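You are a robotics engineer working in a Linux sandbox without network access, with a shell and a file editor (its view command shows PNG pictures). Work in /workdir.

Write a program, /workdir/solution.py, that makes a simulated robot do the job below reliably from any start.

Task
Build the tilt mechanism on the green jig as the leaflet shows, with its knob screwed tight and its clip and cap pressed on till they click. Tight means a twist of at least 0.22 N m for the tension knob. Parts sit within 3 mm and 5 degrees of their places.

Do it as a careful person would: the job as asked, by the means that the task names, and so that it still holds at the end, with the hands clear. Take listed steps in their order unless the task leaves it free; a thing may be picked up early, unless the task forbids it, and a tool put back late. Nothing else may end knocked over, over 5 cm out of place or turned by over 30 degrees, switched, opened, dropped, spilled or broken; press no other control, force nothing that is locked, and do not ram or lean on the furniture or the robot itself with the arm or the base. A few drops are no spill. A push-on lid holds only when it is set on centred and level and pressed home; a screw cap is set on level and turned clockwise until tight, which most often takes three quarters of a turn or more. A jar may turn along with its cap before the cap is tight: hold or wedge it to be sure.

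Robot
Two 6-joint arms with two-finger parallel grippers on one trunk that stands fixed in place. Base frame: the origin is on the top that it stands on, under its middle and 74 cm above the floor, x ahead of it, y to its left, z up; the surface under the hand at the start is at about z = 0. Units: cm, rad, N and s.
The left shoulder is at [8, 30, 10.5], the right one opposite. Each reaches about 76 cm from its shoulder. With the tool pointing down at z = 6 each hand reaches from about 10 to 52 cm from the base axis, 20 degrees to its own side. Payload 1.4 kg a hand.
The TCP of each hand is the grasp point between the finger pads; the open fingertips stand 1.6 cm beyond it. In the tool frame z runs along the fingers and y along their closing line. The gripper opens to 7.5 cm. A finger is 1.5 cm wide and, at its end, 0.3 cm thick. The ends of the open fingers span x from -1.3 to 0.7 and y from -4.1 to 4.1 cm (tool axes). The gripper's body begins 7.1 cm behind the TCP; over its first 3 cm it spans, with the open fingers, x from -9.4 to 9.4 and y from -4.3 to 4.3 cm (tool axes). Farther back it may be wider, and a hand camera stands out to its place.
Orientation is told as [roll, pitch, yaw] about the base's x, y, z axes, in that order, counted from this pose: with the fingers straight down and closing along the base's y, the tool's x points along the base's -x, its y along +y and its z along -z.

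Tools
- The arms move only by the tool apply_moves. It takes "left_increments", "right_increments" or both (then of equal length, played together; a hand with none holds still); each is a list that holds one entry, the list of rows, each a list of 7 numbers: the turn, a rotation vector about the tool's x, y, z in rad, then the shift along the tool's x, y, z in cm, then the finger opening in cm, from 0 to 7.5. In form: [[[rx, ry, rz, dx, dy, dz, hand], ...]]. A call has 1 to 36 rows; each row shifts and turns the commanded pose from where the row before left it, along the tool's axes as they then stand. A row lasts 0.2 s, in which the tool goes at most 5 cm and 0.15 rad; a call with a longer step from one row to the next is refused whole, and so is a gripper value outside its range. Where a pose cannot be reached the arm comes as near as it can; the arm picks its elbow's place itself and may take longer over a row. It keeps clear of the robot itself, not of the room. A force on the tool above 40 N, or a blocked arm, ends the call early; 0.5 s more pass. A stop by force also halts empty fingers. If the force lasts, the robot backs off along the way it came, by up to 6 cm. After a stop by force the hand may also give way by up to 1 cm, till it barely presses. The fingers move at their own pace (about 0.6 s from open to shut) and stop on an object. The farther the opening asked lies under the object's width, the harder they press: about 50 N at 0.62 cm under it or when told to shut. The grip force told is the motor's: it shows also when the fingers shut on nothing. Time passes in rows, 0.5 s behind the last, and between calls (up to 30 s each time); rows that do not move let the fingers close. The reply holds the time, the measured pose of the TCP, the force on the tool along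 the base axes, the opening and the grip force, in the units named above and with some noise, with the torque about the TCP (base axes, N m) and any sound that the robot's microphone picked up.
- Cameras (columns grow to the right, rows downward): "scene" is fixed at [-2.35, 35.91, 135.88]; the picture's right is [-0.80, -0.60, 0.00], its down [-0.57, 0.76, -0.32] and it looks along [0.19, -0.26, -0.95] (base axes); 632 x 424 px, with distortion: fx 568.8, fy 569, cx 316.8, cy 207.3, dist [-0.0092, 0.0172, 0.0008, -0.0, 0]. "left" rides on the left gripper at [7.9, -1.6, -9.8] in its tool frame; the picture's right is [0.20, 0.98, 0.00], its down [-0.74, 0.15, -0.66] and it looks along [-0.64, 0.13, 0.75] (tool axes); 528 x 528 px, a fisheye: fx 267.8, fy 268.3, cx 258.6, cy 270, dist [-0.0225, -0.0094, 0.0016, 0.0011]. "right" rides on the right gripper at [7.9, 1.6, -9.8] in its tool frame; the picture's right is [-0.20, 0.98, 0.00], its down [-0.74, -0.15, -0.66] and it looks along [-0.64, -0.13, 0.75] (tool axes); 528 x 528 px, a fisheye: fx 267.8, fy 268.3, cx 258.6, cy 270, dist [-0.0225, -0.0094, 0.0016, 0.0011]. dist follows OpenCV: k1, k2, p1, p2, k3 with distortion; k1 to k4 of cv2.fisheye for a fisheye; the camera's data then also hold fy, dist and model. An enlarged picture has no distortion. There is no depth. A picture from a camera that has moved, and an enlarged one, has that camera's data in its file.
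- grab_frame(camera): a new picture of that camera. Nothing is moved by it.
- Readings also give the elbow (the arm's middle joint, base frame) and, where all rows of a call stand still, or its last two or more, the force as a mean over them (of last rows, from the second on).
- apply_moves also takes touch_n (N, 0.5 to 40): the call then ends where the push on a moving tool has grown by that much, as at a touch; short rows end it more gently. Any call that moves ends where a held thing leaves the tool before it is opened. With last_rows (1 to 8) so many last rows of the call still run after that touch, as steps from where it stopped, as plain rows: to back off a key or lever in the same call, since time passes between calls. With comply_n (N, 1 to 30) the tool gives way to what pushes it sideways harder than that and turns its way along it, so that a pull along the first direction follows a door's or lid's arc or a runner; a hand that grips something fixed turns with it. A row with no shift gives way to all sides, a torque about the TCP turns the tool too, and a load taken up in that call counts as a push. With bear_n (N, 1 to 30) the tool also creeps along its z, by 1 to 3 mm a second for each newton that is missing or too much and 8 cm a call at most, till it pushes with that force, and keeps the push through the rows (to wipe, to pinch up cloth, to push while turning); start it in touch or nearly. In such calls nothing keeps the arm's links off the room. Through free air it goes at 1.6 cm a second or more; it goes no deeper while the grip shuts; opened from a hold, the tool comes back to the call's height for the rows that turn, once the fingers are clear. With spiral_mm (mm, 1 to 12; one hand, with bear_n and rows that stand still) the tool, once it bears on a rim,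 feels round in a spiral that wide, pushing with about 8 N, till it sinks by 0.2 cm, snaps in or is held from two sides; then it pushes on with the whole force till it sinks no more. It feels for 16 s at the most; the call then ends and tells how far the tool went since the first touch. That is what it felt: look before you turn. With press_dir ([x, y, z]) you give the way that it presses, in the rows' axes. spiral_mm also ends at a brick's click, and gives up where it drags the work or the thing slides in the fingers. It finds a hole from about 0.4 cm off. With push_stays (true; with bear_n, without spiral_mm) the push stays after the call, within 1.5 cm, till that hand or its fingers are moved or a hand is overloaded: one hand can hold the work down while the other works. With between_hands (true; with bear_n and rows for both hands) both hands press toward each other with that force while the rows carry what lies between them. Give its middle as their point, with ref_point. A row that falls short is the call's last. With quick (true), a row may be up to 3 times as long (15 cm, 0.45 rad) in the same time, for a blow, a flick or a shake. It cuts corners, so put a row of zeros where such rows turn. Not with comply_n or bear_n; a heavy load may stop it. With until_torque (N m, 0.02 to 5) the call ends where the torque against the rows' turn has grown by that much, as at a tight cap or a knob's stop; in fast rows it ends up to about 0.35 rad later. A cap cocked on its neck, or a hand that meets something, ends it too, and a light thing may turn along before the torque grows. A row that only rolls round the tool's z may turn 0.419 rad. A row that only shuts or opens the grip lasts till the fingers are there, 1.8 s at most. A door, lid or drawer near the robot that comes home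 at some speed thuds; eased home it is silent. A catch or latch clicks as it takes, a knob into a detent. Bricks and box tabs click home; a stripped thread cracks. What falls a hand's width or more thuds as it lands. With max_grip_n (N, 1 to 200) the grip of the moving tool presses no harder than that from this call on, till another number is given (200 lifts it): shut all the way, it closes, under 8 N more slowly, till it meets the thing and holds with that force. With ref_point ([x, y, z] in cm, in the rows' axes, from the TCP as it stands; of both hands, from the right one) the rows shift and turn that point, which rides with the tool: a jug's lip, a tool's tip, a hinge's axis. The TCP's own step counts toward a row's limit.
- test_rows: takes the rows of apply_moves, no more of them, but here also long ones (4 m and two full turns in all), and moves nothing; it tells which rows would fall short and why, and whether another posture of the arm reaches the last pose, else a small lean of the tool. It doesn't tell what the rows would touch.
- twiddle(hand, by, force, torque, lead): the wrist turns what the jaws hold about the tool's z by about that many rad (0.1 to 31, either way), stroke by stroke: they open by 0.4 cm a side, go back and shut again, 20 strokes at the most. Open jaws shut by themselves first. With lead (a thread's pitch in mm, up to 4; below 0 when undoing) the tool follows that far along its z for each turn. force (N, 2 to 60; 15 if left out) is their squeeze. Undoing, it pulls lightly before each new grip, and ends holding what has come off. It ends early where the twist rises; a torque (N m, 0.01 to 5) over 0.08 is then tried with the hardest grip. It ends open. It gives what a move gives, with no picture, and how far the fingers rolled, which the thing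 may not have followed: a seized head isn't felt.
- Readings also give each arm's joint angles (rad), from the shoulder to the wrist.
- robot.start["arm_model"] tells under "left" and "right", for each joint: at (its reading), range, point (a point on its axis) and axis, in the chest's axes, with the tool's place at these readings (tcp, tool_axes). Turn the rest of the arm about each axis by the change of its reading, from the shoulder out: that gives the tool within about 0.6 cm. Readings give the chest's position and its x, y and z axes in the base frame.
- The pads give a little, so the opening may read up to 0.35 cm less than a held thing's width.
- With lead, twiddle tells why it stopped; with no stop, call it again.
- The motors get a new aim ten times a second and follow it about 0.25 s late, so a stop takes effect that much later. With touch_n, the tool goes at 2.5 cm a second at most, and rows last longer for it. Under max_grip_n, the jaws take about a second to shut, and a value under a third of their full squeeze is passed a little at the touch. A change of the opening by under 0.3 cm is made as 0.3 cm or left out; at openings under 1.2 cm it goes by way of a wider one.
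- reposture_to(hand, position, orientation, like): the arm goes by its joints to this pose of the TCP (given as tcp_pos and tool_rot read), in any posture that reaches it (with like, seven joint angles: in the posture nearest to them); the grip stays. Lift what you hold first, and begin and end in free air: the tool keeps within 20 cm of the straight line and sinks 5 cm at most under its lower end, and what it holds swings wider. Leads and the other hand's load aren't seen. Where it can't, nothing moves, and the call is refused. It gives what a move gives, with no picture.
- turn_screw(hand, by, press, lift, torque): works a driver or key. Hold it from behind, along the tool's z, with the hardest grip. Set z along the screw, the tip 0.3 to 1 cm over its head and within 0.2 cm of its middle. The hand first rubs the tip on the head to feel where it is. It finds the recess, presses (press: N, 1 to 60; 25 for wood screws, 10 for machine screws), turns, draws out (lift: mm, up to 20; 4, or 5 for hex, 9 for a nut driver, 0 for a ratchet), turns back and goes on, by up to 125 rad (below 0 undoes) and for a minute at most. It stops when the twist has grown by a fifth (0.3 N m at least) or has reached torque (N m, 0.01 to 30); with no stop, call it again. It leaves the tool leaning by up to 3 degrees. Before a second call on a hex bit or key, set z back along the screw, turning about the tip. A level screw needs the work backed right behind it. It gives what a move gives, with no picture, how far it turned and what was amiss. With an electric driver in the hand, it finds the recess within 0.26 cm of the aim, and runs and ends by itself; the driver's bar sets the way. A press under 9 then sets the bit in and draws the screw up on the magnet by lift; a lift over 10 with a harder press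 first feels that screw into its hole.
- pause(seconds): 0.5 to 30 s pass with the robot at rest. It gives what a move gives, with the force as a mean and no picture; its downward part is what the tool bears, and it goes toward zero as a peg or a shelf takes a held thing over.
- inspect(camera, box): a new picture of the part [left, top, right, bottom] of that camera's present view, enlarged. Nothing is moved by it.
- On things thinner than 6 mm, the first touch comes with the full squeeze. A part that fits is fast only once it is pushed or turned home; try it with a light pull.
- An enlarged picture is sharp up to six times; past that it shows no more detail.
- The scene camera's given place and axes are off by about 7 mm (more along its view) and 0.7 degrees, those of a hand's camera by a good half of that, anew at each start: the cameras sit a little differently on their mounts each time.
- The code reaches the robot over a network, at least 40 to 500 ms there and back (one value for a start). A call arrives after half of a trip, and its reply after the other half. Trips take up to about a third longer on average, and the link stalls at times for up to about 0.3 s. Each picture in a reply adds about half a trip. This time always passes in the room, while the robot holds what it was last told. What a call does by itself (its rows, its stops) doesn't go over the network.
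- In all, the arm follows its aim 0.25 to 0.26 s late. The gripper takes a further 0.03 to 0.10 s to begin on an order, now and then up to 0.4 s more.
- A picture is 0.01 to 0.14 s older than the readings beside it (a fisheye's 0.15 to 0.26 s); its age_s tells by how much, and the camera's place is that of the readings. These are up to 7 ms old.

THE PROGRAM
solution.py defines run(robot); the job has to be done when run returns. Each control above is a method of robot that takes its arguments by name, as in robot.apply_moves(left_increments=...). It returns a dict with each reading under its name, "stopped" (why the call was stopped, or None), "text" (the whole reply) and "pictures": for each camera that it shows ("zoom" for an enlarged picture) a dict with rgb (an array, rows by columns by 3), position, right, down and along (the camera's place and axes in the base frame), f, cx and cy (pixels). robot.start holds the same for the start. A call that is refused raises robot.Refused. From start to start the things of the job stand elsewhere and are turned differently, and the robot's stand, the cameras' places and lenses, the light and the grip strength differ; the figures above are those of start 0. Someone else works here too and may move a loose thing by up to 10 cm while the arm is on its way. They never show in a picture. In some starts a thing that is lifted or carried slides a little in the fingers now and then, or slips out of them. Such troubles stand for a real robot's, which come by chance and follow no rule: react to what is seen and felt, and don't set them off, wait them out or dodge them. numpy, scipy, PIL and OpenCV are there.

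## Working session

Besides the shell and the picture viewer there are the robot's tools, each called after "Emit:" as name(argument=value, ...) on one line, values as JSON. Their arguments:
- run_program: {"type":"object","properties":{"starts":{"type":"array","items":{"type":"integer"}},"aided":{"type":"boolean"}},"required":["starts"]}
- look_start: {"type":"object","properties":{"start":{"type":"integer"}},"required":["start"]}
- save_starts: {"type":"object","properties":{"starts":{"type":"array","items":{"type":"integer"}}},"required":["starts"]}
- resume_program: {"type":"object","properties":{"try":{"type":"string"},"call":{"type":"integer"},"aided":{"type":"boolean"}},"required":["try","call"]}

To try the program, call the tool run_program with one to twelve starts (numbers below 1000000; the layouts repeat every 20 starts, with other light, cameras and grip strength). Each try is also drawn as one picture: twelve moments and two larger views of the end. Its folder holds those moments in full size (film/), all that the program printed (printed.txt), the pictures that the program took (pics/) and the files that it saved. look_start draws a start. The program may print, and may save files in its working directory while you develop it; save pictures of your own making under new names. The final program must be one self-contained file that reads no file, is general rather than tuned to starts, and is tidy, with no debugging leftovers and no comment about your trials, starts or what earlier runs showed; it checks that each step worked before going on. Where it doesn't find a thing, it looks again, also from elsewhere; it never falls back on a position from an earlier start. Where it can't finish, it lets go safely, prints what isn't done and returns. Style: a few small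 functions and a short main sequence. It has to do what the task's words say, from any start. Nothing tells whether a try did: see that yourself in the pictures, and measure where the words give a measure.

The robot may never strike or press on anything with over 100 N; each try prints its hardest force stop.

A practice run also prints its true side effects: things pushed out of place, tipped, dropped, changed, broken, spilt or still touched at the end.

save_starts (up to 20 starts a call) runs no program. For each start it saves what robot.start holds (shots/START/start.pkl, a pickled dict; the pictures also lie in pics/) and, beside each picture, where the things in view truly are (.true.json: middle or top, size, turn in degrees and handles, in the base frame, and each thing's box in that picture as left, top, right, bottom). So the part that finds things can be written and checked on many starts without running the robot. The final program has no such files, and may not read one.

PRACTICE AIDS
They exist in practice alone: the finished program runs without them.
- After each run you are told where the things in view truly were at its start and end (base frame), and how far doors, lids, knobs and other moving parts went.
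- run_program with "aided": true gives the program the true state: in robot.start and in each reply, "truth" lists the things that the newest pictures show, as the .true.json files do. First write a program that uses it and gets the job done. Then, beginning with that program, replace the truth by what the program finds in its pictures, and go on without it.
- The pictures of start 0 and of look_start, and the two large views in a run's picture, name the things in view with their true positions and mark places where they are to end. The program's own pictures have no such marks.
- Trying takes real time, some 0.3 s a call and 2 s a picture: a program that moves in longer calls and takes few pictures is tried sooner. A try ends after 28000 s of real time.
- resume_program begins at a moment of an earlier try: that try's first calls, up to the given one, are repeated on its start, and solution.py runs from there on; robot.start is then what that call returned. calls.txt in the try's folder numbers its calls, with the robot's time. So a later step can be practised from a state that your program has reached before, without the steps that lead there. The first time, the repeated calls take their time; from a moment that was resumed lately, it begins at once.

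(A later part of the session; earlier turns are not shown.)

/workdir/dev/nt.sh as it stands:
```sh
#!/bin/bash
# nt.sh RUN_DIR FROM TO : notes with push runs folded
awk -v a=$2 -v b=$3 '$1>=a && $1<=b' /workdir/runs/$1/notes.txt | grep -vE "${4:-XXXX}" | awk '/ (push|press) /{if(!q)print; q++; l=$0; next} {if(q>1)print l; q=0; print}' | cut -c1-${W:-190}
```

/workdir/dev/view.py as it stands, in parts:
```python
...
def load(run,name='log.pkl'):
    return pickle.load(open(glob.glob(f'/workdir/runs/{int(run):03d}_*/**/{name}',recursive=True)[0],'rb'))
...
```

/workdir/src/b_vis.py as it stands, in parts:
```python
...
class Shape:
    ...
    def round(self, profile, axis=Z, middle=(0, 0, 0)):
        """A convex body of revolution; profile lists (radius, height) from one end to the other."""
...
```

```bash
cd /workdir/runs; for s in 144 145; do echo == $s; grep "TROUBLE\|plan \|DROP\|>>\| fallen\|hover\| grip \|guess\|real time" 028_start$s/notes.txt | cut -c1-190; done
```

```text
== 144
   0 DROPS ['rubber stop', 'height lever', 'rocker housing', 'spring cup', 'tension spring', 'thrust disc', 'knob cap']
   4 guess green jig 0.63 [41.00 -1.67 0.00]
   8 guess pin clip 0.57 [-0.51 -25.87 1.00]
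  10 guess tension spring 0.55 [1.17 -42.21 0.00]
  12 guess knob cap 0.69 [5.81 19.46 0.00]
  14 guess pivot pin 0.34 [-3.13 -19.75 2.60]
  16 guess rocker housing 0.66 [-3.78 24.92 0.00]
  18 guess tension knob 0.61 [-16.18 -3.88 0.00]
  19 guess tension knob 0.44 [-17.20 37.12 0.00]
  20 guess tension knob 0.36 [11.46 66.80 0.00]
  21 guess tension knob 0.33 [11.18 -65.54 0.00]
  23 guess height lever 0.43 [-5.96 39.86 0.00]
  25 guess spring cup 0.61 [11.49 -24.54 0.00]
  26 guess spring cup 0.60 [-14.50 -30.55 0.00]
  28 guess thrust disc 0.67 [11.49 -24.54 0.00]
  30 guess rubber stop 0.65 [10.48 14.80 0.00]
 105 plan rubber stop 0.31 left 2.20 0.26 0.25 [0.00 7.40 1.30] [0.00 0.00 0.00] goal tilt 0.00 True
 109 hover [0.09 -0.13 -0.00 -0.07 0.23 -0.15]
 125 grip 1.93 16.00 [-2.10 1.20 -0.20] [0.29 0.00 1.95]
 128 PRACTICE DROP at row 0 of 11
 129 TROUBLE the rubber stop has slipped out of the fingers
 134 guess rubber stop 0.66 [10.48 14.80 0.00]
 135 fallen rubber stop scene 0.81 63.93 0 est-true [-0.05 0.04 0.04] tilt 0 est tilt 0.06
 137 plan rubber stop 0.36 left 2.20 0.20 0.25 [0.00 7.40 1.30] [0.00 0.00 0.00] goal tilt 0.00 True
 141 fallen rubber stop left 0.97 76.43 0 est-true [-0.16 0.18 -0.05] tilt 0 est tilt 0.15
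 141 hover [0.11 -0.17 -0.00 -0.11 0.14 -0.09]
 151 grip 1.95 14.40 [-1.00 0.30 -0.60] [0.39 0.00 2.04]
 189 plan height lever 1.38 left 2.20 0.22 0.25 [0.08 4.07 1.30] [0.00 0.00 0.00] goal tilt 0.00 True
 194 guess height lever 0.49 [-6.29 40.20 0.00]
 195 hover [-0.04 0.10 0.00 0.19 0.31 -0.46]
 214 grip 2.10 58.00 [-2.00 -1.00 0.00] [1.20 -0.00 2.80]
 218 PRACTICE DROP at row 11 of 21
 219 TROUBLE the height lever has slipped out of the fingers
 223 guess height lever 0.42 [3.05 17.53 0.00]
 224 fallen height lever scene 0.62 145.28 2 est-true [-0.57 -0.03 1.94] tilt 0 est tilt 6.16
 226 plan height lever 5.03 left 2.20 0.26 0.25 [-22.00 4.00 0.00] [0.00 0.00 0.00] goal tilt 0.00 False
 230 fallen height lever left 0.73 164.20 2 est-true [-0.40 0.02 0.80] tilt 0 est tilt 7.99
 230 hover [4.21 -0.83 -0.76 0.21 0.06 -0.95]
 249 grip 2.15 57.80 [0.50 -1.60 9.80] [0.09 -0.00 2.04]
 260 plan height lever 1.53 right 2.20 0.79 0.35 [0.08 4.07 1.30] [0.00 0.00 0.00] goal tilt 0.00 True
 266 guess height lever 0.55 [-21.68 4.62 0.00]
 267 guess height lever 0.33 [-38.02 -11.73 0.00]
 269 hover [-0.26 0.22 -0.12 0.04 0.32 0.16]
 285 grip 2.10 57.90 [0.60 1.90 2.40] [0.58 -0.00 2.31]
 322 plan rocker housing 1.51 right 3.73 2.12 0.55 [-0.08 -6.15 2.80] [0.00 0.00 0.00] goal tilt 0.00 True
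 327 hover [0.28 0.05 0.35 0.21 0.18 0.30]
 337 grip 3.76 57.60 [0.40 0.10 1.30] [1.78 -10.14 4.09]
 340 PRACTICE DROP at row 7 of 24
 341 TROUBLE the rocker housing has slipped out of the fingers
 347 guess rocker housing 0.76 [0.68 15.28 0.00]
 348 fallen rocker housing scene 0.84 355.43 2 est-true [-0.06 0.05 0.06] tilt 13 est tilt 13.19
 350 plan rocker housing 3.10 left 3.73 1.41 0.05 [-22.00 8.00 0.00] [0.00 0.00 0.00] goal tilt 0.00 False
 354 fallen rocker housing left 0.89 342.77 2 est-true [-0.29 -0.07 0.09] tilt 13 est tilt 13.08
 354 hover [0.09 0.27 -0.17 -0.24 -0.14 0.00]
 365 grip 3.66 57.90 [0.10 -0.20 0.90] [-2.34 -9.80 4.63]
 375 plan rocker housing 0.71 left 3.73 0.00 0.45 [-0.08 -6.15 2.80] [0.00 0.00 0.00] goal tilt 0.00 True
 379 hover [-0.10 -0.04 0.27 0.13 -0.08 0.20]
 387 grip 3.76 58.00 [0.70 0.50 -0.10] [1.57 -10.14 4.26]
 449 plan pivot pin 1.52 right 1.80 -0.24 0.45 [-3.30 -0.47 4.00] [0.00 0.00 0.00] goal tilt 0.00 True
 453 hover [-0.00 -0.01 0.00 -0.19 -0.02 -0.05]
 465 grip 1.65 58.10 [-2.60 -0.50 0.80] [-0.84 0.00 1.53]
 517 plan pin clip 1.08 right 2.37 -0.21 0.45 [3.85 -0.47 1.30] [0.00 0.00 0.00] goal tilt 0.00 True
 522 guess pin clip 0.36 [1.49 -26.21 1.00]
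 523 hover [-0.25 0.13 -0.89 -0.56 0.27 -0.15]
 537 grip 2.31 57.90 [-1.10 0.30 0.50] [2.18 -0.01 5.65]
 594    >> apply_moves heard: snap
 608 plan spring cup 1.22 right 4.20 -0.52 0.35 [0.00 -6.20 5.38] [0.00 0.00 0.00] goal tilt 0.00 True
 612 hover [-0.44 -0.03 0.00 -0.28 -0.05 -0.05]
 624 grip 4.05 58.60 [-2.30 0.70 0.70] [0.31 0.00 1.98]
 627 PRACTICE DROP at row 5 of 15
 628 TROUBLE the spring cup has slipped out of the fingers
 633 guess spring cup 0.60 [-7.17 -23.88 0.00]
 634 fallen spring cup scene 0.92 181.19 0 est-true [-0.03 -0.04 -0.06] tilt 0 est tilt 1.14
 636 plan spring cup 1.21 right 4.20 -0.26 0.35 [0.00 -6.20 5.38] [0.00 0.00 0.00] goal tilt 0.00 True
 640 fallen spring cup right 0.86 167.53 0 est-true [-0.20 -0.10 -0.08] tilt 0 est tilt 0.31
 640 hover [-1.00 -1.02 0.00 -0.15 -0.07 -0.02]
 649 grip 4.08 58.00 [-0.20 -0.70 0.10] [0.28 -0.00 1.89]
 698 plan tension spring 1.04 right 3.40 -0.26 0.35 [0.00 -6.20 5.68] [0.00 0.00 0.00] goal tilt 0.00 True
 703 guess tension spring 0.42 [-0.50 -41.87 0.00]
 704 hover [-0.06 0.10 -0.00 -0.25 -0.16 -0.26]
 716 grip 3.29 57.80 [-3.20 0.80 -0.10] [0.71 -0.00 2.79]
 719 PRACTICE DROP at row 15 of 17
 720 TROUBLE the tension spring has slipped out of the fingers
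 724 guess tension spring 0.43 [1.82 -7.21 0.00]
 725 fallen tension spring scene 0.77 37.05 2 est-true [-0.55 0.12 1.86] tilt 21 est tilt 18.91
 727 plan tension spring 2.85 left 3.40 -0.79 0.15 [-22.00 4.00 0.00] [0.00 0.00 0.00] goal tilt 0.00 False
 732 fallen tension spring left 0.45 34.74 2 est-true [-0.33 0.16 0.35] tilt 21 est tilt 84.59
 732 hover [-52.18 -39.99 2.29 1.09 -0.99 0.20]
 734 plan tension spring 5.91 left 3.40 -0.98 0.65 [-22.00 4.00 0.00] [0.00 0.00 0.00] goal tilt 0.00 False
 738 fallen tension spring left 0.58 39.98 2 est-true [-0.01 -0.11 0.01] tilt 21 est tilt 22.28
 738 hover [56.97 40.33 25.47 -0.14 1.42 -2.00]
 740 plan tension spring 2.98 right 3.40 0.30 0.05 [-22.00 4.00 0.00] [0.00 0.00 0.00] goal tilt 0.00 False
 746 fallen tension spring right 0.83 64.42 2 est-true [0.27 -0.12 -0.22] tilt 21 est tilt 21.58
 746 hover [1.53 1.00 0.68 0.24 0.05 -0.24]
 755 grip 3.30 58.50 [-2.30 -1.10 0.70] [0.27 0.00 3.00]
 765 plan tension spring 1.04 right 3.40 1.31 0.35 [0.00 -6.20 5.68] [0.00 0.00 0.00] goal tilt 0.00 True
 769 hover [0.02 0.09 0.00 0.16 0.20 0.04]
 782 grip 3.30 57.90 [-0.60 -2.80 -0.30] [0.82 0.00 2.90]
 824 plan thrust disc 0.90 right 3.80 0.00 0.35 [0.00 -6.20 9.68] [0.00 0.00 0.00] goal tilt 0.00 True
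 828 hover [-0.24 -0.13 0.00 -0.22 -0.20 -0.15]
 842 grip 3.58 57.80 [-5.00 0.10 1.10] [0.31 -0.00 1.82]
 845 PRACTICE DROP at row 11 of 13
 846 TROUBLE the thrust disc has slipped out of the fingers
 850 guess thrust disc 0.80 [2.82 -7.54 0.00]
 851 fallen thrust disc scene 0.87 91.00 2 est-true [-0.41 0.12 1.31] tilt 0 est tilt 17.48
 853 plan thrust disc 2.76 right 3.80 1.09 0.25 [-22.00 4.00 0.00] [0.00 0.00 0.00] goal tilt 0.00 False
 857 fallen thrust disc right 0.94 79.20 2 est-true [-0.05 -0.22 0.17] tilt 0 est tilt 0.21
 857 hover [6.90 15.89 0.04 0.24 -0.29 -1.16]
 859 plan thrust disc 2.97 right 3.80 1.06 0.35 [-22.00 4.00 0.00] [0.00 0.00 0.00] goal tilt 0.00 False
 863 fallen thrust disc right 0.92 75.59 2 est-true [-0.06 0.10 -0.12] tilt 0 est tilt 0.30
 863 hover [0.12 -0.03 0.00 -0.01 0.32 -0.30]
 875 grip 3.67 57.90 [-0.10 -0.40 0.50] [0.32 0.00 1.81]
 885 plan thrust disc 0.90 right 3.80 1.31 0.35 [0.00 -6.20 9.68] [0.00 0.00 0.00] goal tilt 0.00 True
 889 hover [0.32 -0.03 -0.00 -0.13 -0.01 0.23]
 899 grip 3.67 58.30 [-0.20 -0.60 0.10] [0.28 0.00 1.84]
 933 plan tension knob 0.36 right 4.99 0.84 0.35 [0.00 -6.20 10.58] [0.00 0.00 0.00] goal tilt 0.00 True
 938 guess tension knob 0.33 [-15.52 -2.88 0.00]
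 939 hover [0.12 -0.29 -0.02 0.29 0.36 -0.09]
 950 grip 4.84 58.30 [-0.80 -0.90 -0.10] [0.43 -0.00 2.11]
1050    >> apply_moves stopped in row 13 (right hand): the torque grew by the amount asked; the commanded pose is now the measured one
1072 plan knob cap 2.09 left 3.20 -0.26 0.55 [0.00 -6.20 12.80] [0.00 0.00 0.00] goal tilt 0.00 True
1076 hover [0.16 -0.07 -0.00 -0.13 1.21 -0.07]
1088 grip 3.04 57.70 [3.40 -0.70 1.40] [0.76 0.00 2.36]
1091 PRACTICE DROP at row 9 of 15
1092 TROUBLE the knob cap has slipped out of the fingers
1097 guess knob cap 0.70 [11.82 -6.20 0.00]
1098 fallen knob cap scene 0.94 120.00 0 est-true [-0.01 0.02 0.02] tilt 0 est tilt 0.05
1100 plan knob cap 2.61 right 3.20 0.78 0.45 [0.00 -6.20 12.80] [0.00 0.00 0.00] goal tilt 0.00 True
1104 fallen knob cap right 0.77 106.28 0 est-true [-0.09 -0.05 -0.11] tilt 0 est tilt 0.07
1104 hover [-0.00 -0.12 -0.00 -0.07 -0.07 -0.13]
1126 grip 0.00 44.60 [-2.00 -0.80 -0.90] [1.43 0.03 2.77]
1126 TROUBLE the knob cap isn't between the fingers
1130 plan knob cap 2.63 right 3.20 0.78 0.45 [0.00 -6.20 12.80] [0.00 0.00 0.00] goal tilt 0.00 True
1134 fallen knob cap right 0.26 25.88 2 est-true [-1.80 0.80 0.78] tilt 0 est tilt 125.02
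1135 guess knob cap 0.62 [11.49 -8.87 0.00]
1136 fallen knob cap right 0.82 110.96 0 est-true [-0.00 -0.09 -0.12] tilt 0 est tilt 0.13
1136 hover [0.06 -0.05 0.00 -0.31 -2.74 -0.01]
1138 plan knob cap 2.33 right 3.20 0.52 0.45 [0.00 -6.20 12.80] [0.00 0.00 0.00] goal tilt 0.00 True
1142 fallen knob cap right 0.76 103.66 0 est-true [0.02 -0.17 -0.14] tilt 0 est tilt 0.14
1142 hover [-0.13 -0.01 -0.00 0.02 -0.08 -0.02]
1151 grip 3.01 57.60 [1.00 1.00 0.60] [0.67 -0.00 2.49]
1171    >> apply_moves heard: snap
1181 real time 1182.70 cpu 180.13
== 145
   0 DROPS ['pivot pin', 'knob cap']
   4 guess green jig 0.63 [40.33 12.67 0.00]
   8 guess pin clip 0.55 [-1.30 -22.04 1.00]
  10 guess tension spring 0.61 [-13.64 -21.09 0.00]
  12 guess knob cap 0.66 [1.84 19.31 0.00]
  14 guess pivot pin 0.31 [-5.05 -16.72 2.60]
  16 guess rocker housing 0.49 [-18.67 19.42 0.00]
  18 guess tension knob 0.69 [-19.34 -15.12 0.00]
  19 guess tension knob 0.46 [-5.87 29.28 0.00]
  21 guess height lever 0.43 [5.36 32.73 0.00]
  22 guess height lever 0.29 [22.04 40.35 0.00]
  23 guess height lever 0.23 [28.38 59.80 0.00]
  24 guess height lever 0.22 [-14.81 22.60 0.00]
  26 guess spring cup 0.70 [-13.21 -43.76 0.00]
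  27 guess spring cup 0.60 [7.37 -23.33 0.00]
  29 guess thrust disc 0.66 [-13.21 -43.76 0.00]
  31 guess rubber stop 0.52 [-12.10 6.25 0.00]
 107 plan rubber stop 0.05 left 2.20 -0.52 0.05 [0.00 7.40 1.30] [0.00 0.00 0.00] goal tilt 0.00 True
 111 hover [0.02 0.06 -0.00 0.01 0.05 -0.04]
 120 grip 1.94 15.60 [-0.60 -1.30 0.10] [0.18 0.00 2.03]
 156 plan height lever 1.25 left 2.20 0.27 0.15 [0.08 4.07 1.30] [0.00 0.00 0.00] goal tilt 0.00 True
 161 guess height lever 0.54 [5.03 32.73 0.00]
 162 guess height lever 0.29 [-17.63 29.56 0.00]
 164 hover [0.04 -0.03 0.24 -0.04 0.50 -0.23]
 180 grip 2.12 56.70 [1.70 0.10 10.50] [0.19 -0.00 2.10]
 185    >> apply_moves stopped in row 8 (left hand): the held thing left the tool; the commanded pose is now the measured one
 185 TROUBLE the height lever has slipped out of the fingers
 190 guess height lever 0.40 [7.27 20.34 0.00]
 191 fallen height lever scene 0.66 147.56 2 est-true [-0.64 -0.16 1.37] tilt 0 est tilt 2.45
 193 plan height lever 3.11 left 2.20 0.09 0.15 [-18.00 -4.00 0.00] [0.00 0.00 0.00] goal tilt 0.00 False
 197 fallen height lever left 0.74 162.75 0 est-true [-0.23 0.22 0.42] tilt 0 est tilt 3.45
 197 hover [1.38 0.71 -0.76 0.41 0.33 -1.01]
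 199 plan height lever 1.32 left 2.20 0.07 0.25 [0.08 4.07 1.30] [0.00 0.00 0.00] goal tilt 0.00 True
 203 fallen height lever left 0.81 176.00 0 est-true [-0.22 0.12 0.42] tilt 0 est tilt 3.24
 203 hover [0.73 -0.70 -0.30 0.03 -0.11 0.08]
 225 grip 2.12 57.20 [2.10 0.40 2.70] [0.83 -0.00 2.27]
 267 plan rocker housing 3.26 left 3.73 -2.42 0.05 [-18.00 16.00 0.00] [0.00 0.00 0.00] goal tilt 0.00 False
 272 hover [-0.06 0.23 -0.27 -0.22 -0.18 -0.09]
 282 grip 3.64 56.60 [-2.30 2.50 1.70] [7.22 -7.18 4.91]
 294 plan rocker housing 0.54 left 3.73 -0.79 0.35 [-0.08 -6.15 2.80] [0.00 0.00 0.00] goal tilt 0.00 True
 298 hover [0.11 -0.13 0.03 0.26 0.12 0.04]
 307 grip 3.76 57.00 [-0.60 0.00 1.00] [1.17 -10.12 4.44]
 369 plan pivot pin 1.55 left 1.80 -0.02 0.45 [-3.30 -0.47 4.00] [0.00 0.00 0.00] goal tilt 0.00 True
 374 hover [0.00 0.08 0.19 0.15 -0.08 0.10]
 383 grip 1.67 57.30 [3.10 -3.90 0.50] [-0.89 0.00 1.52]
 386 PRACTICE DROP at row 1 of 15
 387 TROUBLE the pivot pin has slipped out of the fingers
 392 guess pivot pin 0.42 [-4.67 -20.12 0.88]
 393 fallen pivot pin scene 0.83 163.01 2 est-true [-0.43 -0.06 0.10] tilt 94 est tilt 4.44
 395 plan pivot pin 11.21 left 1.80 0.10 0.45 [-19.84 -1.84 0.88] [0.00 0.00 0.00] goal tilt 0.06 False
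 400 fallen pivot pin left 0.67 125.28 0 est-true [-0.25 -0.19 0.16] tilt 94 est tilt 4.17
 400 hover [0.03 -0.26 0.08 0.18 -0.13 0.05]
 402 plan pivot pin 1.50 right 1.80 0.10 0.55 [-3.30 -0.47 4.00] [0.00 0.00 0.00] goal tilt 0.00 True
 408 hover [-0.01 0.06 -0.18 -0.19 0.10 -0.11]
 419 grip 1.66 57.20 [0.70 0.00 -0.30] [-0.95 -0.00 1.62]
 494 plan pin clip 1.13 left 2.37 -0.10 0.45 [3.85 -0.47 1.30] [0.00 0.00 0.00] goal tilt 0.00 True
 500 guess pin clip 0.12 [-0.64 -21.70 1.00]
 501 hover [-0.13 -0.04 5.16 -0.41 0.12 0.21]
 514 grip 2.32 57.30 [2.10 -3.40 0.80] [2.41 0.01 5.76]
 548    >> apply_moves heard: snap
 562 plan spring cup 1.29 right 4.20 0.27 0.45 [0.00 -6.20 5.38] [0.00 0.00 0.00] goal tilt 0.00 True
 566 hover [-0.19 -0.31 0.00 -0.13 -0.10 -0.07]
 577 grip 4.07 57.20 [-3.30 -1.30 -0.30] [0.37 -0.00 1.85]
 625 plan tension spring 1.04 left 3.40 -1.04 0.35 [0.00 -6.20 5.68] [0.00 0.00 0.00] goal tilt 0.00 True
 630 hover [0.03 -0.05 0.00 0.19 -0.44 0.07]
 641 grip 3.29 57.00 [-0.10 0.70 0.80] [0.67 -0.00 2.81]
 692 plan thrust disc 1.05 right 3.80 -0.52 0.45 [0.00 -6.20 9.68] [0.00 0.00 0.00] goal tilt 0.00 True
 696 hover [-0.30 -0.00 0.00 -0.31 -0.15 0.00]
 711 grip 3.62 57.30 [2.30 0.10 2.30] [0.29 0.00 1.85]
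 752 plan tension knob 0.38 left 4.99 -1.55 0.35 [0.00 -6.20 10.58] [0.00 0.00 0.00] goal tilt 0.00 True
 757 guess tension knob 0.31 [-19.33 -17.12 0.00]
 758 hover [-0.26 -0.03 -0.78 -0.05 -0.56 0.06]
 770 grip 4.84 56.60 [-0.60 1.80 -0.20] [0.41 -0.00 2.12]
 876    >> apply_moves stopped in row 4 (left hand): the torque grew by the amount asked; the commanded pose is now the measured one
 892 plan knob cap 1.32 left 3.20 0.00 0.45 [0.00 -6.20 12.80] [0.00 0.00 0.00] goal tilt 0.00 True
 897 guess knob cap 0.47 [3.53 14.65 0.00]
 898 hover [-0.01 -0.06 0.00 1.59 -4.52 -0.45]
 900 plan knob cap 1.56 left 3.20 -1.30 0.45 [0.00 -6.20 12.80] [0.00 0.00 0.00] goal tilt 0.00 True
 905 guess knob cap 0.37 [3.20 14.32 0.00]
 906 hover [-0.01 -0.17 0.00 0.20 -0.19 -0.14]
 918 grip 3.02 56.80 [1.10 0.40 2.00] [0.60 0.00 2.46]
 921 PRACTICE DROP at row 8 of 14
 922 TROUBLE the knob cap has slipped out of the fingers
 926 guess knob cap 0.58 [6.58 3.00 0.00]
 927 fallen knob cap scene 0.87 118.57 2 est-true [-0.08 -0.04 0.03] tilt 180 est tilt 178.31
 929 plan knob cap 36.82 left 3.20 -1.72 2.45 [-22.00 4.93 1.76] [0.00 0.00 0.00] goal tilt 1.70 False
 933 fallen knob cap left 0.73 105.95 2 est-true [-0.13 -0.13 -0.03] tilt 180 est tilt 179.38
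 933 hover [-0.89 1.16 -0.02 -0.04 -0.08 -0.06]
 957 grip 3.04 57.20 [-0.80 0.90 1.90] [-0.43 0.02 0.52]
 964    >> apply_moves stopped in row 2 (left hand): the force on the tool passed its limit at 45 N (the readings are from after the stop); the commanded pose is now the measured one
 968 plan knob cap 5.14 right 3.20 1.57 0.85 [-17.63 -4.00 0.32] [0.00 0.00 0.00] goal tilt 0.40 False
 974 fallen knob cap right 0.34 49.57 1 est-true [-0.03 -0.77 0.48] tilt 0 est tilt 51.56
 979 guess knob cap 0.51 [-21.11 7.87 0.00]
 980 fallen knob cap scene 0.93 113.00 0 est-true [-0.04 0.00 0.03] tilt 0 est tilt 0.01
 982 plan knob cap 1.80 left 3.20 -2.03 0.45 [0.00 -6.20 12.80] [0.00 0.00 0.00] goal tilt 0.00 True
 986 fallen knob cap left 0.86 118.14 0 est-true [-0.32 -0.14 0.11] tilt 0 est tilt 0.30
 986 hover [-0.26 0.12 -0.00 -0.29 -0.15 0.09]
 998 grip 3.04 56.30 [0.30 0.40 0.10] [0.62 0.00 2.43]
1033    >> apply_moves heard: snap
1036 real time 996.96 cpu 122.44
```

```bash
cd /workdir/runs; tail -n +70 028_start147/notes.txt | cut -c1-200; echo; grep "TROUBLE\|plan \|DROP\|>>\| fallen\|hover\| grip \|FED\|CONFIRM\|THUMB\|real time" 028_start148/notes.txt | cut -c1-170
```

```text
 109 view right 0.90 [-0.12 -0.05 0.20 -0.12 0.04 -0.16]
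 109 flaws [-0.17 -0.30 -0.17 -0.36 -0.32 -0.09 -0.00 -0.41 -0.48 -0.16 0.01 -0.30 -0.18 0.55 0.05 1.09 0.34 -0.39 -0.32 -0.71 0.02 0.34 -0.27 -0.16]
 112 guess height lever 0.38 [-5.79 -64.95 0.00]
 113 examine height lever scene 0.32 70.69 [-3.17 -64.41 0.00] -0.27 WRONG 93.82 98.7
 113 guess height lever 0.38 [21.21 -64.99 0.00]
 114 examine height lever scene 0.27 58.73 [20.51 -63.13 -0.01] -0.05 WRONG 95.69 99.0
 114 guess height lever 0.36 [22.55 37.29 0.00]
 115 examine height lever scene 0.28 59.87 [22.05 39.78 -0.00] -94.09 WRONG 35.34 4.9
 115 guess height lever 0.35 [2.69 -64.96 0.00]
 116 examine height lever scene 0.29 67.90 [0.56 -64.45 -0.01] 179.94 WRONG 95.10 -81.1
 117 guess rubber stop 0.20 [23.61 50.68 0.00]
 118 examine rubber stop scene 0.29 23.53 [22.95 50.75 -0.00] -0.08 WRONG 50.58 0.0
 118 guess rubber stop 0.16 [-9.09 31.72 0.00]
 119 examine rubber stop scene 0.27 21.59 [-8.48 34.05 -0.00] -0.08 WRONG 16.97 0.0
 119 guess rubber stop 0.16 [-45.21 -63.23 0.00]
 120 examine rubber stop scene 0.24 19.32 [-45.88 -63.95 0.00] -0.08 WRONG 88.10 0.0
 120 guess rubber stop 0.13 [-9.76 23.72 0.00]
 121 examine rubber stop scene 0.25 19.71 [-10.25 24.27 -0.00] -0.08 WRONG 8.11 0.0
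 126 guess height lever 0.44 [-10.14 24.34 0.00]
 128 examine height lever left 0.64 168.94 [-11.44 24.49 0.10] -102.04 RIGHT 1.18 -3.0
 128 guess height lever 0.30 [21.85 39.43 0.00]
 129 examine height lever left 0.28 66.15 [20.57 41.39 -0.02] -97.14 WRONG 35.03 1.9
 129 guess height lever 0.23 [-4.32 46.40 0.00]
 130 examine height lever left 0.16 40.30 [-8.79 37.04 0.05] -108.51 WRONG 12.94 -9.5
 131 guess rubber stop 0.24 [23.94 51.68 0.00]
 132 examine rubber stop left 0.35 27.54 [22.31 49.00 -0.06] -0.08 WRONG 48.99 0.0
 132 guess rubber stop 0.17 [23.60 46.01 0.00]
 133 examine rubber stop left 0.56 45.16 [25.19 47.66 -0.02] -0.08 WRONG 50.53 0.0
 133 CHECKPOINT rubber stop
 136 TROUBLE no hand can take the rubber stop where it lies
 136 TROUBLE no hand can take the rubber stop where it lies
 136 TROUBLE no hand can take the rubber stop where it lies
 136 TROUBLE no hand can take the rubber stop where it lies
 136 TROUBLE no hand can take the rubber stop where it lies
 136 real time 109.69 cpu 24.18

   0 DROPS ['rubber stop', 'height lever', 'rocker housing', 'pin clip', 'tension spring', 'tension knob', 'knob cap']
 105 plan rubber stop 0.15 left 2.20 0.53 0.15 [0.00 7.40 1.30] [0.00 0.00 0.00] goal tilt 0.00 True
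 109 hover [0.15 -0.02 -0.00 -0.30 0.42 -0.16]
 120 grip 1.96 14.50 [0.00 -0.60 -0.10] [0.25 0.00 2.04]
 123 PRACTICE DROP at row 6 of 13
 124 TROUBLE the rubber stop has slipped out of the fingers
 130 fallen rubber stop scene 0.85 67.24 0 est-true [-0.07 -0.03 0.04] tilt 0 est tilt 0.05
 132 plan rubber stop 0.15 left 2.20 0.19 0.15 [0.00 7.40 1.30] [0.00 0.00 0.00] goal tilt 0.00 True
 136 fallen rubber stop left 0.95 75.00 0 est-true [-0.25 0.29 -0.14] tilt 0 est tilt 0.19
 136 hover [0.14 -0.12 -0.00 -0.18 0.33 -0.18]
 148 grip 1.96 14.80 [-1.20 -0.20 -0.10] [0.20 0.00 1.95]
 154 TROUBLE the rubber stop isn't between the fingers
 160 fallen rubber stop scene 0.99 79.00 2 est-true [0.05 0.03 -0.13] tilt 18 est tilt 17.18
 162 plan rubber stop 2.05 left 2.20 0.13 0.35 [-18.00 12.00 0.00] [0.00 0.00 0.00] goal tilt 0.00 False
 166 fallen rubber stop left 0.99 78.00 2 est-true [-0.14 0.11 -0.14] tilt 18 est tilt 17.47
 166 hover [0.27 0.40 -0.12 -0.19 0.08 -0.01]
 178 grip 2.12 14.80 [0.10 0.70 0.10] [0.29 -0.00 1.99]
 190 plan rubber stop 0.18 left 2.20 0.26 0.15 [0.00 7.40 1.30] [0.00 0.00 0.00] goal tilt 0.00 True
 194 hover [0.12 -0.06 -0.00 0.01 -0.14 -0.11]
 205 grip 1.96 14.70 [-0.80 0.50 -0.20] [0.33 0.00 2.01]
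 236 FED rubber stop -0.03 False [-0.03 -0.65 -0.10 0.07 -0.03 -0.03] TRUE [0.00 7.40 2.00] yaw 38.0 tilt 0
 241 CONFIRM rubber stop 0.98 [-0.09 -0.31 -0.00 0.09 -0.01 0.11] TRUE [0.00 7.40 2.00] yaw 38.0 tilt 0
 246 plan height lever 3.64 left 2.20 1.06 0.15 [-18.00 16.00 0.00] [0.00 0.00 0.00] goal tilt 0.00 False
 253 hover [0.06 -0.02 1.05 -0.19 -0.10 0.08]
 270 grip 2.12 50.90 [4.70 0.60 0.40] [0.22 -0.00 2.03]
 273 PRACTICE DROP at row 3 of 11
 274 TROUBLE the height lever has slipped out of the fingers
 280 fallen height lever scene 0.65 148.88 0 est-true [-0.05 -0.01 -0.00] tilt 0 est tilt 0.04
 282 plan height lever 3.69 left 2.20 1.19 0.15 [-18.00 16.00 0.00] [0.00 0.00 0.00] goal tilt 0.00 False
 286 fallen height lever left 0.63 134.25 0 est-true [-0.32 0.05 -0.02] tilt 0 est tilt 0.23
 286 hover [0.26 -0.07 0.12 -0.26 0.06 -0.04]
 302 grip 2.12 51.10 [-4.80 -2.30 4.00] [0.11 0.00 2.06]
 312 plan height lever 1.53 left 2.20 -1.57 0.15 [0.08 4.07 1.30] [0.00 0.00 0.00] goal tilt 0.00 True
 318 hover [0.11 0.05 0.36 0.09 -0.30 -0.14]
 335 grip 2.12 51.30 [-3.30 0.30 4.10] [0.21 0.00 1.96]
 361 FED height lever -0.15 False [-0.22 0.01 0.16 -0.04 0.03 -0.15] TRUE [-5.50 4.00 2.00] yaw -90.0 tilt 0
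 366 CONFIRM height lever 0.72 [0.29 1.91 0.06 -0.07 0.05 -0.08] TRUE [-5.50 4.00 2.00] yaw -90.0 tilt 0
 371 plan rocker housing 1.53 left 3.73 -2.57 0.35 [-0.08 -6.15 2.80] [0.00 0.00 0.00] goal tilt 0.00 True
 379 hover [-0.30 -0.11 -0.30 -0.17 -0.22 -0.06]
 391 grip 3.76 51.80 [-2.40 -0.20 -0.30] [1.35 -10.13 4.46]
 393 TROUBLE the rocker housing isn't between the fingers
 397 plan rocker housing 1.46 left 3.73 -2.57 0.35 [-0.08 -6.15 2.80] [0.00 0.00 0.00] goal tilt 0.00 True
 401 fallen rocker housing left 0.75 286.15 0 est-true [-0.32 -0.28 -0.12] tilt 0 est tilt 0.12
 401 hover [-0.01 -0.09 -9.95 1.02 0.22 -0.04]
 412 grip 3.76 50.60 [-2.10 2.90 0.90] [1.24 -10.13 4.43]
 415 PRACTICE DROP at row 22 of 30
 416 TROUBLE the rocker housing has slipped out of the fingers
 421 fallen rocker housing scene 0.89 367.63 2 est-true [-0.02 -0.01 -0.09] tilt 7 est tilt 6.52
 423 plan rocker housing 4.72 left 3.73 -0.01 0.15 [-22.00 0.00 0.00] [0.00 0.00 0.00] goal tilt 0.00 False
 427 fallen rocker housing left 0.91 344.90 2 est-true [-0.16 0.06 0.03] tilt 7 est tilt 7.47
 427 hover [0.40 -1.12 -0.20 -0.09 0.10 0.05]
 439 grip 3.66 51.40 [1.20 -1.30 1.00] [3.37 -9.80 4.02]
 451 plan rocker housing 2.68 left 3.73 0.26 0.35 [-0.08 -6.15 2.80] [0.00 0.00 0.00] goal tilt 0.00 True
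 455 hover [0.06 -0.12 -0.18 -0.16 0.09 0.07]
 465 grip 3.64 51.10 [-0.80 3.10 -0.40] [3.63 -9.81 3.54]
 467 TROUBLE the rocker housing isn't between the fingers
 471 plan rocker housing 2.68 left 3.73 0.26 0.35 [-0.08 -6.15 2.80] [0.00 0.00 0.00] goal tilt 0.00 True
 475 fallen rocker housing left 0.89 341.55 0 est-true [-0.27 -0.01 0.06] tilt 0 est tilt 0.15
 475 hover [-0.03 -0.03 1.78 0.07 0.55 -0.03]
 488 grip 3.66 50.80 [0.40 0.40 0.30] [3.76 -9.77 3.56]
 539 FED rocker housing 0.12 False [-0.39 -1.14 -0.13 0.01 0.05 0.12] TRUE [0.00 0.20 5.40] yaw -90.0 tilt 1
 544 CONFIRM rocker housing 0.88 [-0.14 -0.56 -0.48 -0.06 -0.07 0.15] TRUE [0.00 0.10 5.40] yaw -90.0 tilt 0
 549 plan pivot pin 1.63 left 1.80 0.11 0.45 [-3.30 -0.47 4.00] [0.00 0.00 0.00] goal tilt 0.00 True
 553 hover [-0.03 0.29 0.24 0.01 -0.27 0.23]
 562 grip 1.66 51.20 [0.20 -2.00 0.40] [-0.91 -0.00 1.50]
 606 FED pivot pin 0.24 False [0.15 1.58 -0.82 -0.24 -0.03 -0.06] TRUE [-0.10 -0.50 3.90] yaw -90.0 tilt 90
 611 CONFIRM pivot pin 0.75 [0.00 0.42 -0.38 -0.20 -0.14 0.05] TRUE [-0.10 -0.50 3.90] yaw -90.0 tilt 90
 616 plan pin clip 2.45 left 2.37 0.16 0.55 [3.85 -0.47 1.30] [0.00 0.00 0.00] goal tilt 0.00 True
 623 hover [0.03 0.07 -0.60 0.19 -0.06 0.26]
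 636 grip 2.32 50.50 [0.00 -2.50 1.00] [2.58 -0.01 5.50]
 639 PRACTICE DROP at row 14 of 19
 640 TROUBLE the pin clip has slipped out of the fingers
 645 fallen pin clip scene 0.71 85.00 1 est-true [-0.04 -0.01 -0.01] tilt 86 est tilt 86.56
 647 plan pin clip 12.48 left 2.37 1.02 0.95 [3.85 -0.47 1.30] [0.00 0.00 0.00] goal tilt 0.00 True
 651 fallen pin clip left 0.68 102.00 1 est-true [-0.43 -0.49 -0.06] tilt 86 est tilt 86.58
 651 hover [0.05 0.11 -0.21 -0.39 -0.47 -0.05]
 668 grip 2.28 50.60 [-2.80 1.30 -0.50] [3.86 -0.01 4.76]
1085 TROUBLE the pin clip doesn't go into its seat
1099 plan pin clip 12.65 left 2.37 1.01 0.95 [3.85 -0.47 1.30] [0.00 0.00 0.00] goal tilt 0.00 True
1103 fallen pin clip left 0.65 83.49 1 est-true [-0.29 -0.40 -0.02] tilt 86 est tilt 86.53
1103 hover [0.09 0.05 0.77 -0.02 -0.17 -0.01]
1118 grip 2.28 51.60 [-0.90 1.40 0.30] [3.80 0.05 4.77]
1284 FED pin clip 0.10 False [-1.30 -5.38 1.17 2.80 -0.60 0.11] TRUE [6.40 -1.10 4.10] yaw 91.0 tilt 3
1289 CONFIRM pin clip 0.42 [0.04 0.01 2.58 -1.02 -0.51 -0.24] TRUE [6.60 -1.40 4.10] yaw 91.0 tilt 0
1304 THUMB False [0.06 0.02 0.06 -0.11 0.00 -1.33]
1319 THUMB False [-0.05 0.08 -0.01 -0.11 -0.06 -1.39]
1321 TROUBLE the pin clip doesn't click
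1324 plan pin clip 1.42 left 2.37 0.00 0.35 [3.85 -0.47 1.30] [0.00 0.00 0.00] goal tilt 0.00 True
1328 hover [0.01 -0.09 0.21 2.81 -0.91 -0.04]
1330 plan pin clip 0.97 left 2.37 0.00 0.35 [3.85 -0.47 1.30] [0.00 0.00 0.00] goal tilt 0.00 True
1334 hover [-0.03 -0.04 4.08 0.13 0.24 -0.08]
1349 grip 2.32 51.20 [-1.70 1.30 -0.60] [1.87 -0.01 5.81]
1747 TROUBLE the pin clip doesn't go into its seat
1757 plan pin clip 0.98 left 2.37 0.05 0.35 [3.85 -0.47 1.30] [0.00 0.00 0.00] goal tilt 0.00 True
1761 hover [0.04 -0.05 2.26 -0.07 -0.12 -0.02]
1775 grip 2.32 50.90 [-3.90 1.70 0.20] [1.74 -0.02 5.79]
2192 TROUBLE the pin clip doesn't go into its seat
2200 real time 2218.33 cpu 199.83
```

View /workdir/runs/028_start147/film.png

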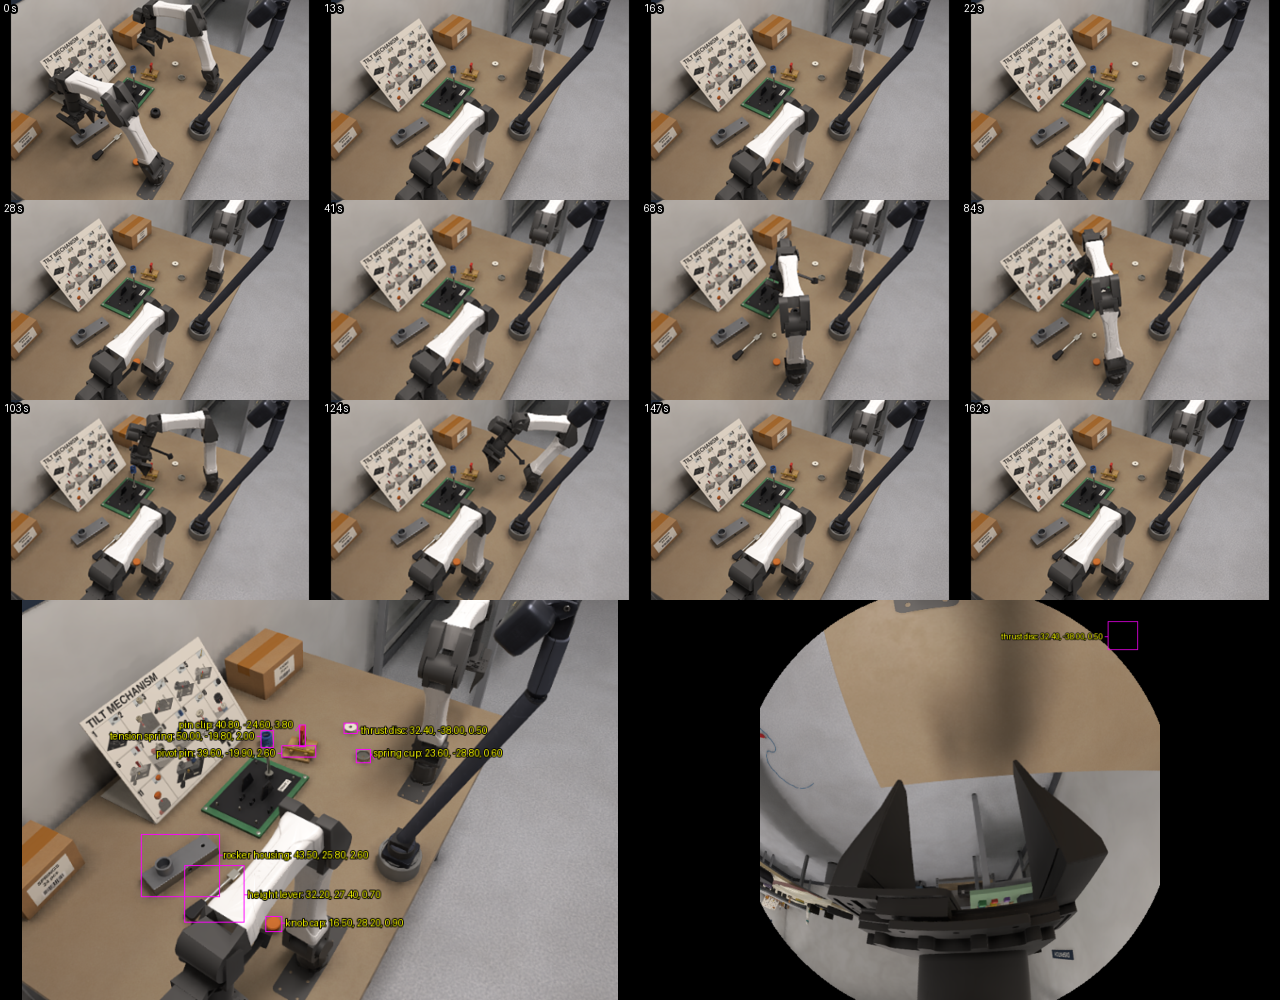

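```bash
cd /workdir; W=170 dev/nt.sh 028_start148 640 790 "refit|jig"; python3 - <<'E'
import glob,pickle,numpy as np
seen={}
for f in sorted(glob.glob('/workdir/runs/*/pics/000_scene.json'))+sorted(glob.glob('/workdir/shots/*/pics/*scene.json')):
    import json
    j=json.load(open(f)); s=f.split('/')[3].split('start')[-1]
    seen[s]=j
for s,j in seen.items(): print(s,np.round(j['position'],0),np.round(j['along'],2),round(j['f']),end=' | ')
E
```

```text
 640 TROUBLE the pin clip has slipped out of the fingers
 644 guess pin clip 0.50 [-28.86 -18.27 0.33]
 645 fallen pin clip scene 0.71 85.00 1 est-true [-0.04 -0.01 -0.01] tilt 86 est tilt 86.56
 647 plan pin clip 12.48 left 2.37 1.02 0.95 [3.85 -0.47 1.30] [0.00 0.00 0.00] goal tilt 0.00 True
 651 fallen pin clip left 0.68 102.00 1 est-true [-0.43 -0.49 -0.06] tilt 86 est tilt 86.58
 651 hover [0.05 0.11 -0.21 -0.39 -0.47 -0.05]
 654 sight pin clip 0.78 107.38 [0.13 0.09 -0.21 -0.09 -0.06 0.18] 0.46
 664 sight pin clip 0.69 92.75 [0.08 -0.03 -0.25 -0.04 0.01 -0.02] 0.43
 668 grip 2.28 50.60 [-2.80 1.30 -0.50] [3.86 -0.01 4.76]
 671 CHECKPOINT pin clip held
 672 PECK pin clip [0.00 0.00 0.00]
 676 align miss [0.36 -0.82 -0.19 0.30 0.06 -0.48] est-true [-0.10 0.06 0.15] tilt 3
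 682 align miss [0.11 -0.04 -0.09 0.13 -0.04 0.13] est-true [-0.18 0.16 0.15] tilt 2
 682    push 4.56 lag 0.00 off [-0.11 0.04 0.09 -0.08 0.01 4.57] [2.50 -2.30 -0.20] 2.28
 698    push 2.39 lag 0.42 off [-0.24 -1.45 0.05 0.53 -0.07 2.38] [-5.10 3.00 1.20] 2.28
 699 PECK pin clip [0.00 0.00 0.00]
 703 align miss [0.09 0.33 0.02 -0.21 0.06 -0.28] est-true [-0.23 0.17 0.18] tilt 2
 707 align miss [-0.01 0.31 0.08 0.00 -0.06 -0.08] est-true [-0.34 0.18 0.18] tilt 2
 707    push 4.79 lag 0.05 off [0.01 -0.31 -0.08 0.10 0.04 4.79] [2.60 -1.30 1.20] 2.28
 722    push 2.37 lag 0.50 off [-0.01 -1.37 0.60 0.48 0.04 2.36] [-3.90 2.20 1.10] 2.28
 723 PECK pin clip [0.00 0.00 0.00]
 727 align miss [0.05 0.39 -0.06 -0.22 0.20 -0.47] est-true [-0.22 0.13 0.18] tilt 2
 731 align miss [0.13 0.01 0.25 0.17 0.14 -0.01] est-true [-0.32 0.18 0.19] tilt 3
 731    push 4.70 lag 0.02 off [-0.13 -0.01 -0.25 -0.09 -0.18 4.71] [3.00 -1.90 1.30] 2.28
 745    push 2.36 lag 0.46 off [0.12 -1.39 0.75 0.56 -0.02 2.35] [-4.70 2.00 -0.30] 2.28
 746 PECK pin clip [0.00 0.00 0.00]
 750 align miss [0.25 0.39 0.19 0.01 0.28 -0.32] est-true [-0.34 0.14 0.23] tilt 2
 754 align miss [0.09 0.24 0.10 0.00 0.12 -0.11] est-true [-0.24 0.20 0.21] tilt 3
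 754    push 4.82 lag 0.08 off [-0.09 -0.24 -0.10 0.11 -0.16 4.82] [0.90 -0.60 0.50] 2.28
 769    push 2.38 lag 0.53 off [-0.11 -1.43 0.35 0.66 -0.15 2.37] [-2.20 0.40 2.60] 2.28
 770 PECK pin clip [0.00 0.00 0.00]
 774 align miss [-0.31 0.11 0.12 -0.02 0.27 -0.16] est-true [-0.33 -0.03 0.25] tilt 3
 778 align miss [-0.10 -0.31 -0.05 0.11 0.00 0.07] est-true [-0.27 0.14 0.21] tilt 3
 778    push 4.62 lag 0.00 off [0.10 0.31 0.05 -0.07 -0.01 4.62] [2.50 -1.80 0.70] 2.28
1 [  1. -38.  92.] [ 0.28  0.52 -0.8 ] 569 | 2 [-12.  17. 138.] [ 0.36 -0.03 -0.93] 569 | 0 [ -2.  36. 136.] [ 0.19 -0.26 -0.95] 569 | 8 [-15.  18. 138.] [ 0.32 -0.05 -0.94] 569 | 100 [ 11.  33. 102.] [ 0.11 -0.27 -0.96] 430 | 101 [-12. -36.  87.] [ 0.39  0.52 -0.76] 569 | 102 [  9.  16. 108.] [ 0.27 -0.03 -0.96] 529 | 103 [  5. -15.  99.] [ 0.25  0.16 -0.95] 392 | 104 [-34.  88. 144.] [ 0.34 -0.53 -0.78] 569 | 105 [ -6.  23. 102.] [ 0.32 -0.19 -0.93] 452 | 106 [  1.   6. 115.] [ 0.25 -0.   -0.97] 556 | 107 [ 14.  13. 103.] [ 0.1  -0.19 -0.98] 458 | 108 [-14.  19. 138.] [ 0.32 -0.06 -0.95] 569 | 109 [ 11.  36. 109.] [ 0.22 -0.22 -0.95] 496 | 110 [ -5.  32. 142.] [ 0.23 -0.17 -0.96] 569 | 111 [ -7. -35.  92.] [ 0.34  0.43 -0.84] 530 | 112 [  2.  -7. 108.] [ 0.24  0.1  -0.97] 413 | 113 [ -5.  -5. 103.] [ 0.29  0.13 -0.95] 412 | 114 [ 11.   6. 114.] [ 0.11 -0.03 -0.99] 418 | 115 [ 12.   7. 110.] [ 0.18 -0.05 -0.98] 533 | 116 [-27.  73. 123.] [ 0.38 -0.42 -0.82] 569 | 117 [  4.  17. 108.] [ 0.25 -0.11 -0.96] 490 | 118 [  8. -14. 108.] [ 0.2   0.18 -0.96] 390 | 119 [-28. -89.  98.] [ 0.4   0.64 -0.65] 569 | 120 [  1.   5. 105.] [ 0.25 -0.13 -0.96] 508 | 121 [ -0.  -6. 105.] [ 0.3   0.17 -0.94] 501 | 122 [  6.  -9. 105.] [ 0.32  0.18 -0.93] 569 | 123 [ -9. -17. 132.] [ 0.29  0.14 -0.95] 569 | 124 [ 14.   1. 109.]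 [ 0.14 -0.11 -0.98] 430 | 125 [ 10.   7. 108.] [ 0.14 -0.04 -0.99] 448 | 126 [ 10.   8. 116.] [ 0.16 -0.02 -0.99] 531 | 127 [ 16.   5. 104.] [ 0.07 -0.12 -0.99] 431 | 128 [ 12. -17. 105.] [ 0.15  0.28 -0.95] 386 | 129 [  6.  45. 105.] [ 0.26 -0.3  -0.92] 473 | 130 [-13.  25. 141.] [ 0.28 -0.13 -0.95] 569 | 131 [ -1.  -8. 104.] [ 0.35  0.09 -0.93] 550 | 132 [ 11.  10. 112.] [ 0.14  0.01 -0.99] 481 | 133 [ -4.   4. 104.] [ 0.31  0.04 -0.95] 473 | 134 [ -6.   7. 110.] [ 0.27 -0.04 -0.96] 439 | 135 [  0.   2. 108.] [ 0.27  0.03 -0.96] 524 | 136 [-14.  33. 142.] [ 0.25 -0.14 -0.96] 569 | 137 [ 11.  19. 109.] [ 0.18 -0.12 -0.98] 494 | 138 [-26. -79. 155.] [ 0.34  0.44 -0.83] 569 | 139 [-47. 115. 140.] [ 0.36 -0.61 -0.71] 569 | 146 [ -3.   2. 113.] [ 0.29  0.03 -0.96] 534 | 158 [  0.  -5. 107.] [ 0.26  0.12 -0.96] 462 | 140 [ -7.  33. 135.] [ 0.24 -0.25 -0.94] 569 | 141 [ -5. -21. 138.] [ 0.26  0.25 -0.93] 569 | 142 [ -7. -34.  88.] [ 0.45  0.44 -0.78] 569 | 143 [-1. -4. 99.] [ 0.29  0.03 -0.96] 410 | 144 [ 13.   4. 109.] [ 0.14 -0.13 -0.98] 429 | 145 [-12.  10. 138.] [ 0.28 -0.06 -0.96] 569 | 147 [-20.  73. 102.] [ 0.34 -0.59 -0.74] 569 | 148 [ -4.  17. 141.] [ 0.23 -0.04 -0.97] 569 | 10 [ -5.   3. 107.] [ 0.31 -0.   -0.95] 542 | 11 [ -1. -43.  89.] [ 0.3   0.52 -0.8 ] 490 | 12 [ -3.  56. 138.] [ 0.18 -0.33 -0.93] 569 | 13 [ -4.  -9. 140.] [ 0.21  0.12 -0.97] 553 | 14 [-17.   1. 106.] [ 0.38  0.02 -0.92] 476 | 15 [ -8.  12. 105.] [ 0.39 -0.08 -0.92] 569 | 16 [ -1.  40. 107.] [ 0.22 -0.24 -0.95] 396 | 17 [  5.  20. 108.] [ 0.24 -0.14 -0.96] 492 | 18 [  2. -10. 107.] [ 0.24  0.17 -0.96] 418 | 19 [-28. 110. 153.] [ 0.25 -0.56 -0.79] 569 | 3 [-5. -4. 98.] [ 0.33  0.02 -0.94] 430 | 4 [-10.  22. 137.] [ 0.27 -0.23 -0.93] 569 | 5 [-13.  11. 138.] [ 0.29 -0.07 -0.96] 569 | 6 [  2.   5.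 115.] [ 0.24  0.01 -0.97] 550 | 7 [ 13.   1. 104.] [ 0.11 -0.08 -0.99] 415 | 9 [  9.  32. 109.] [ 0.23 -0.17 -0.96] 513 | 
```

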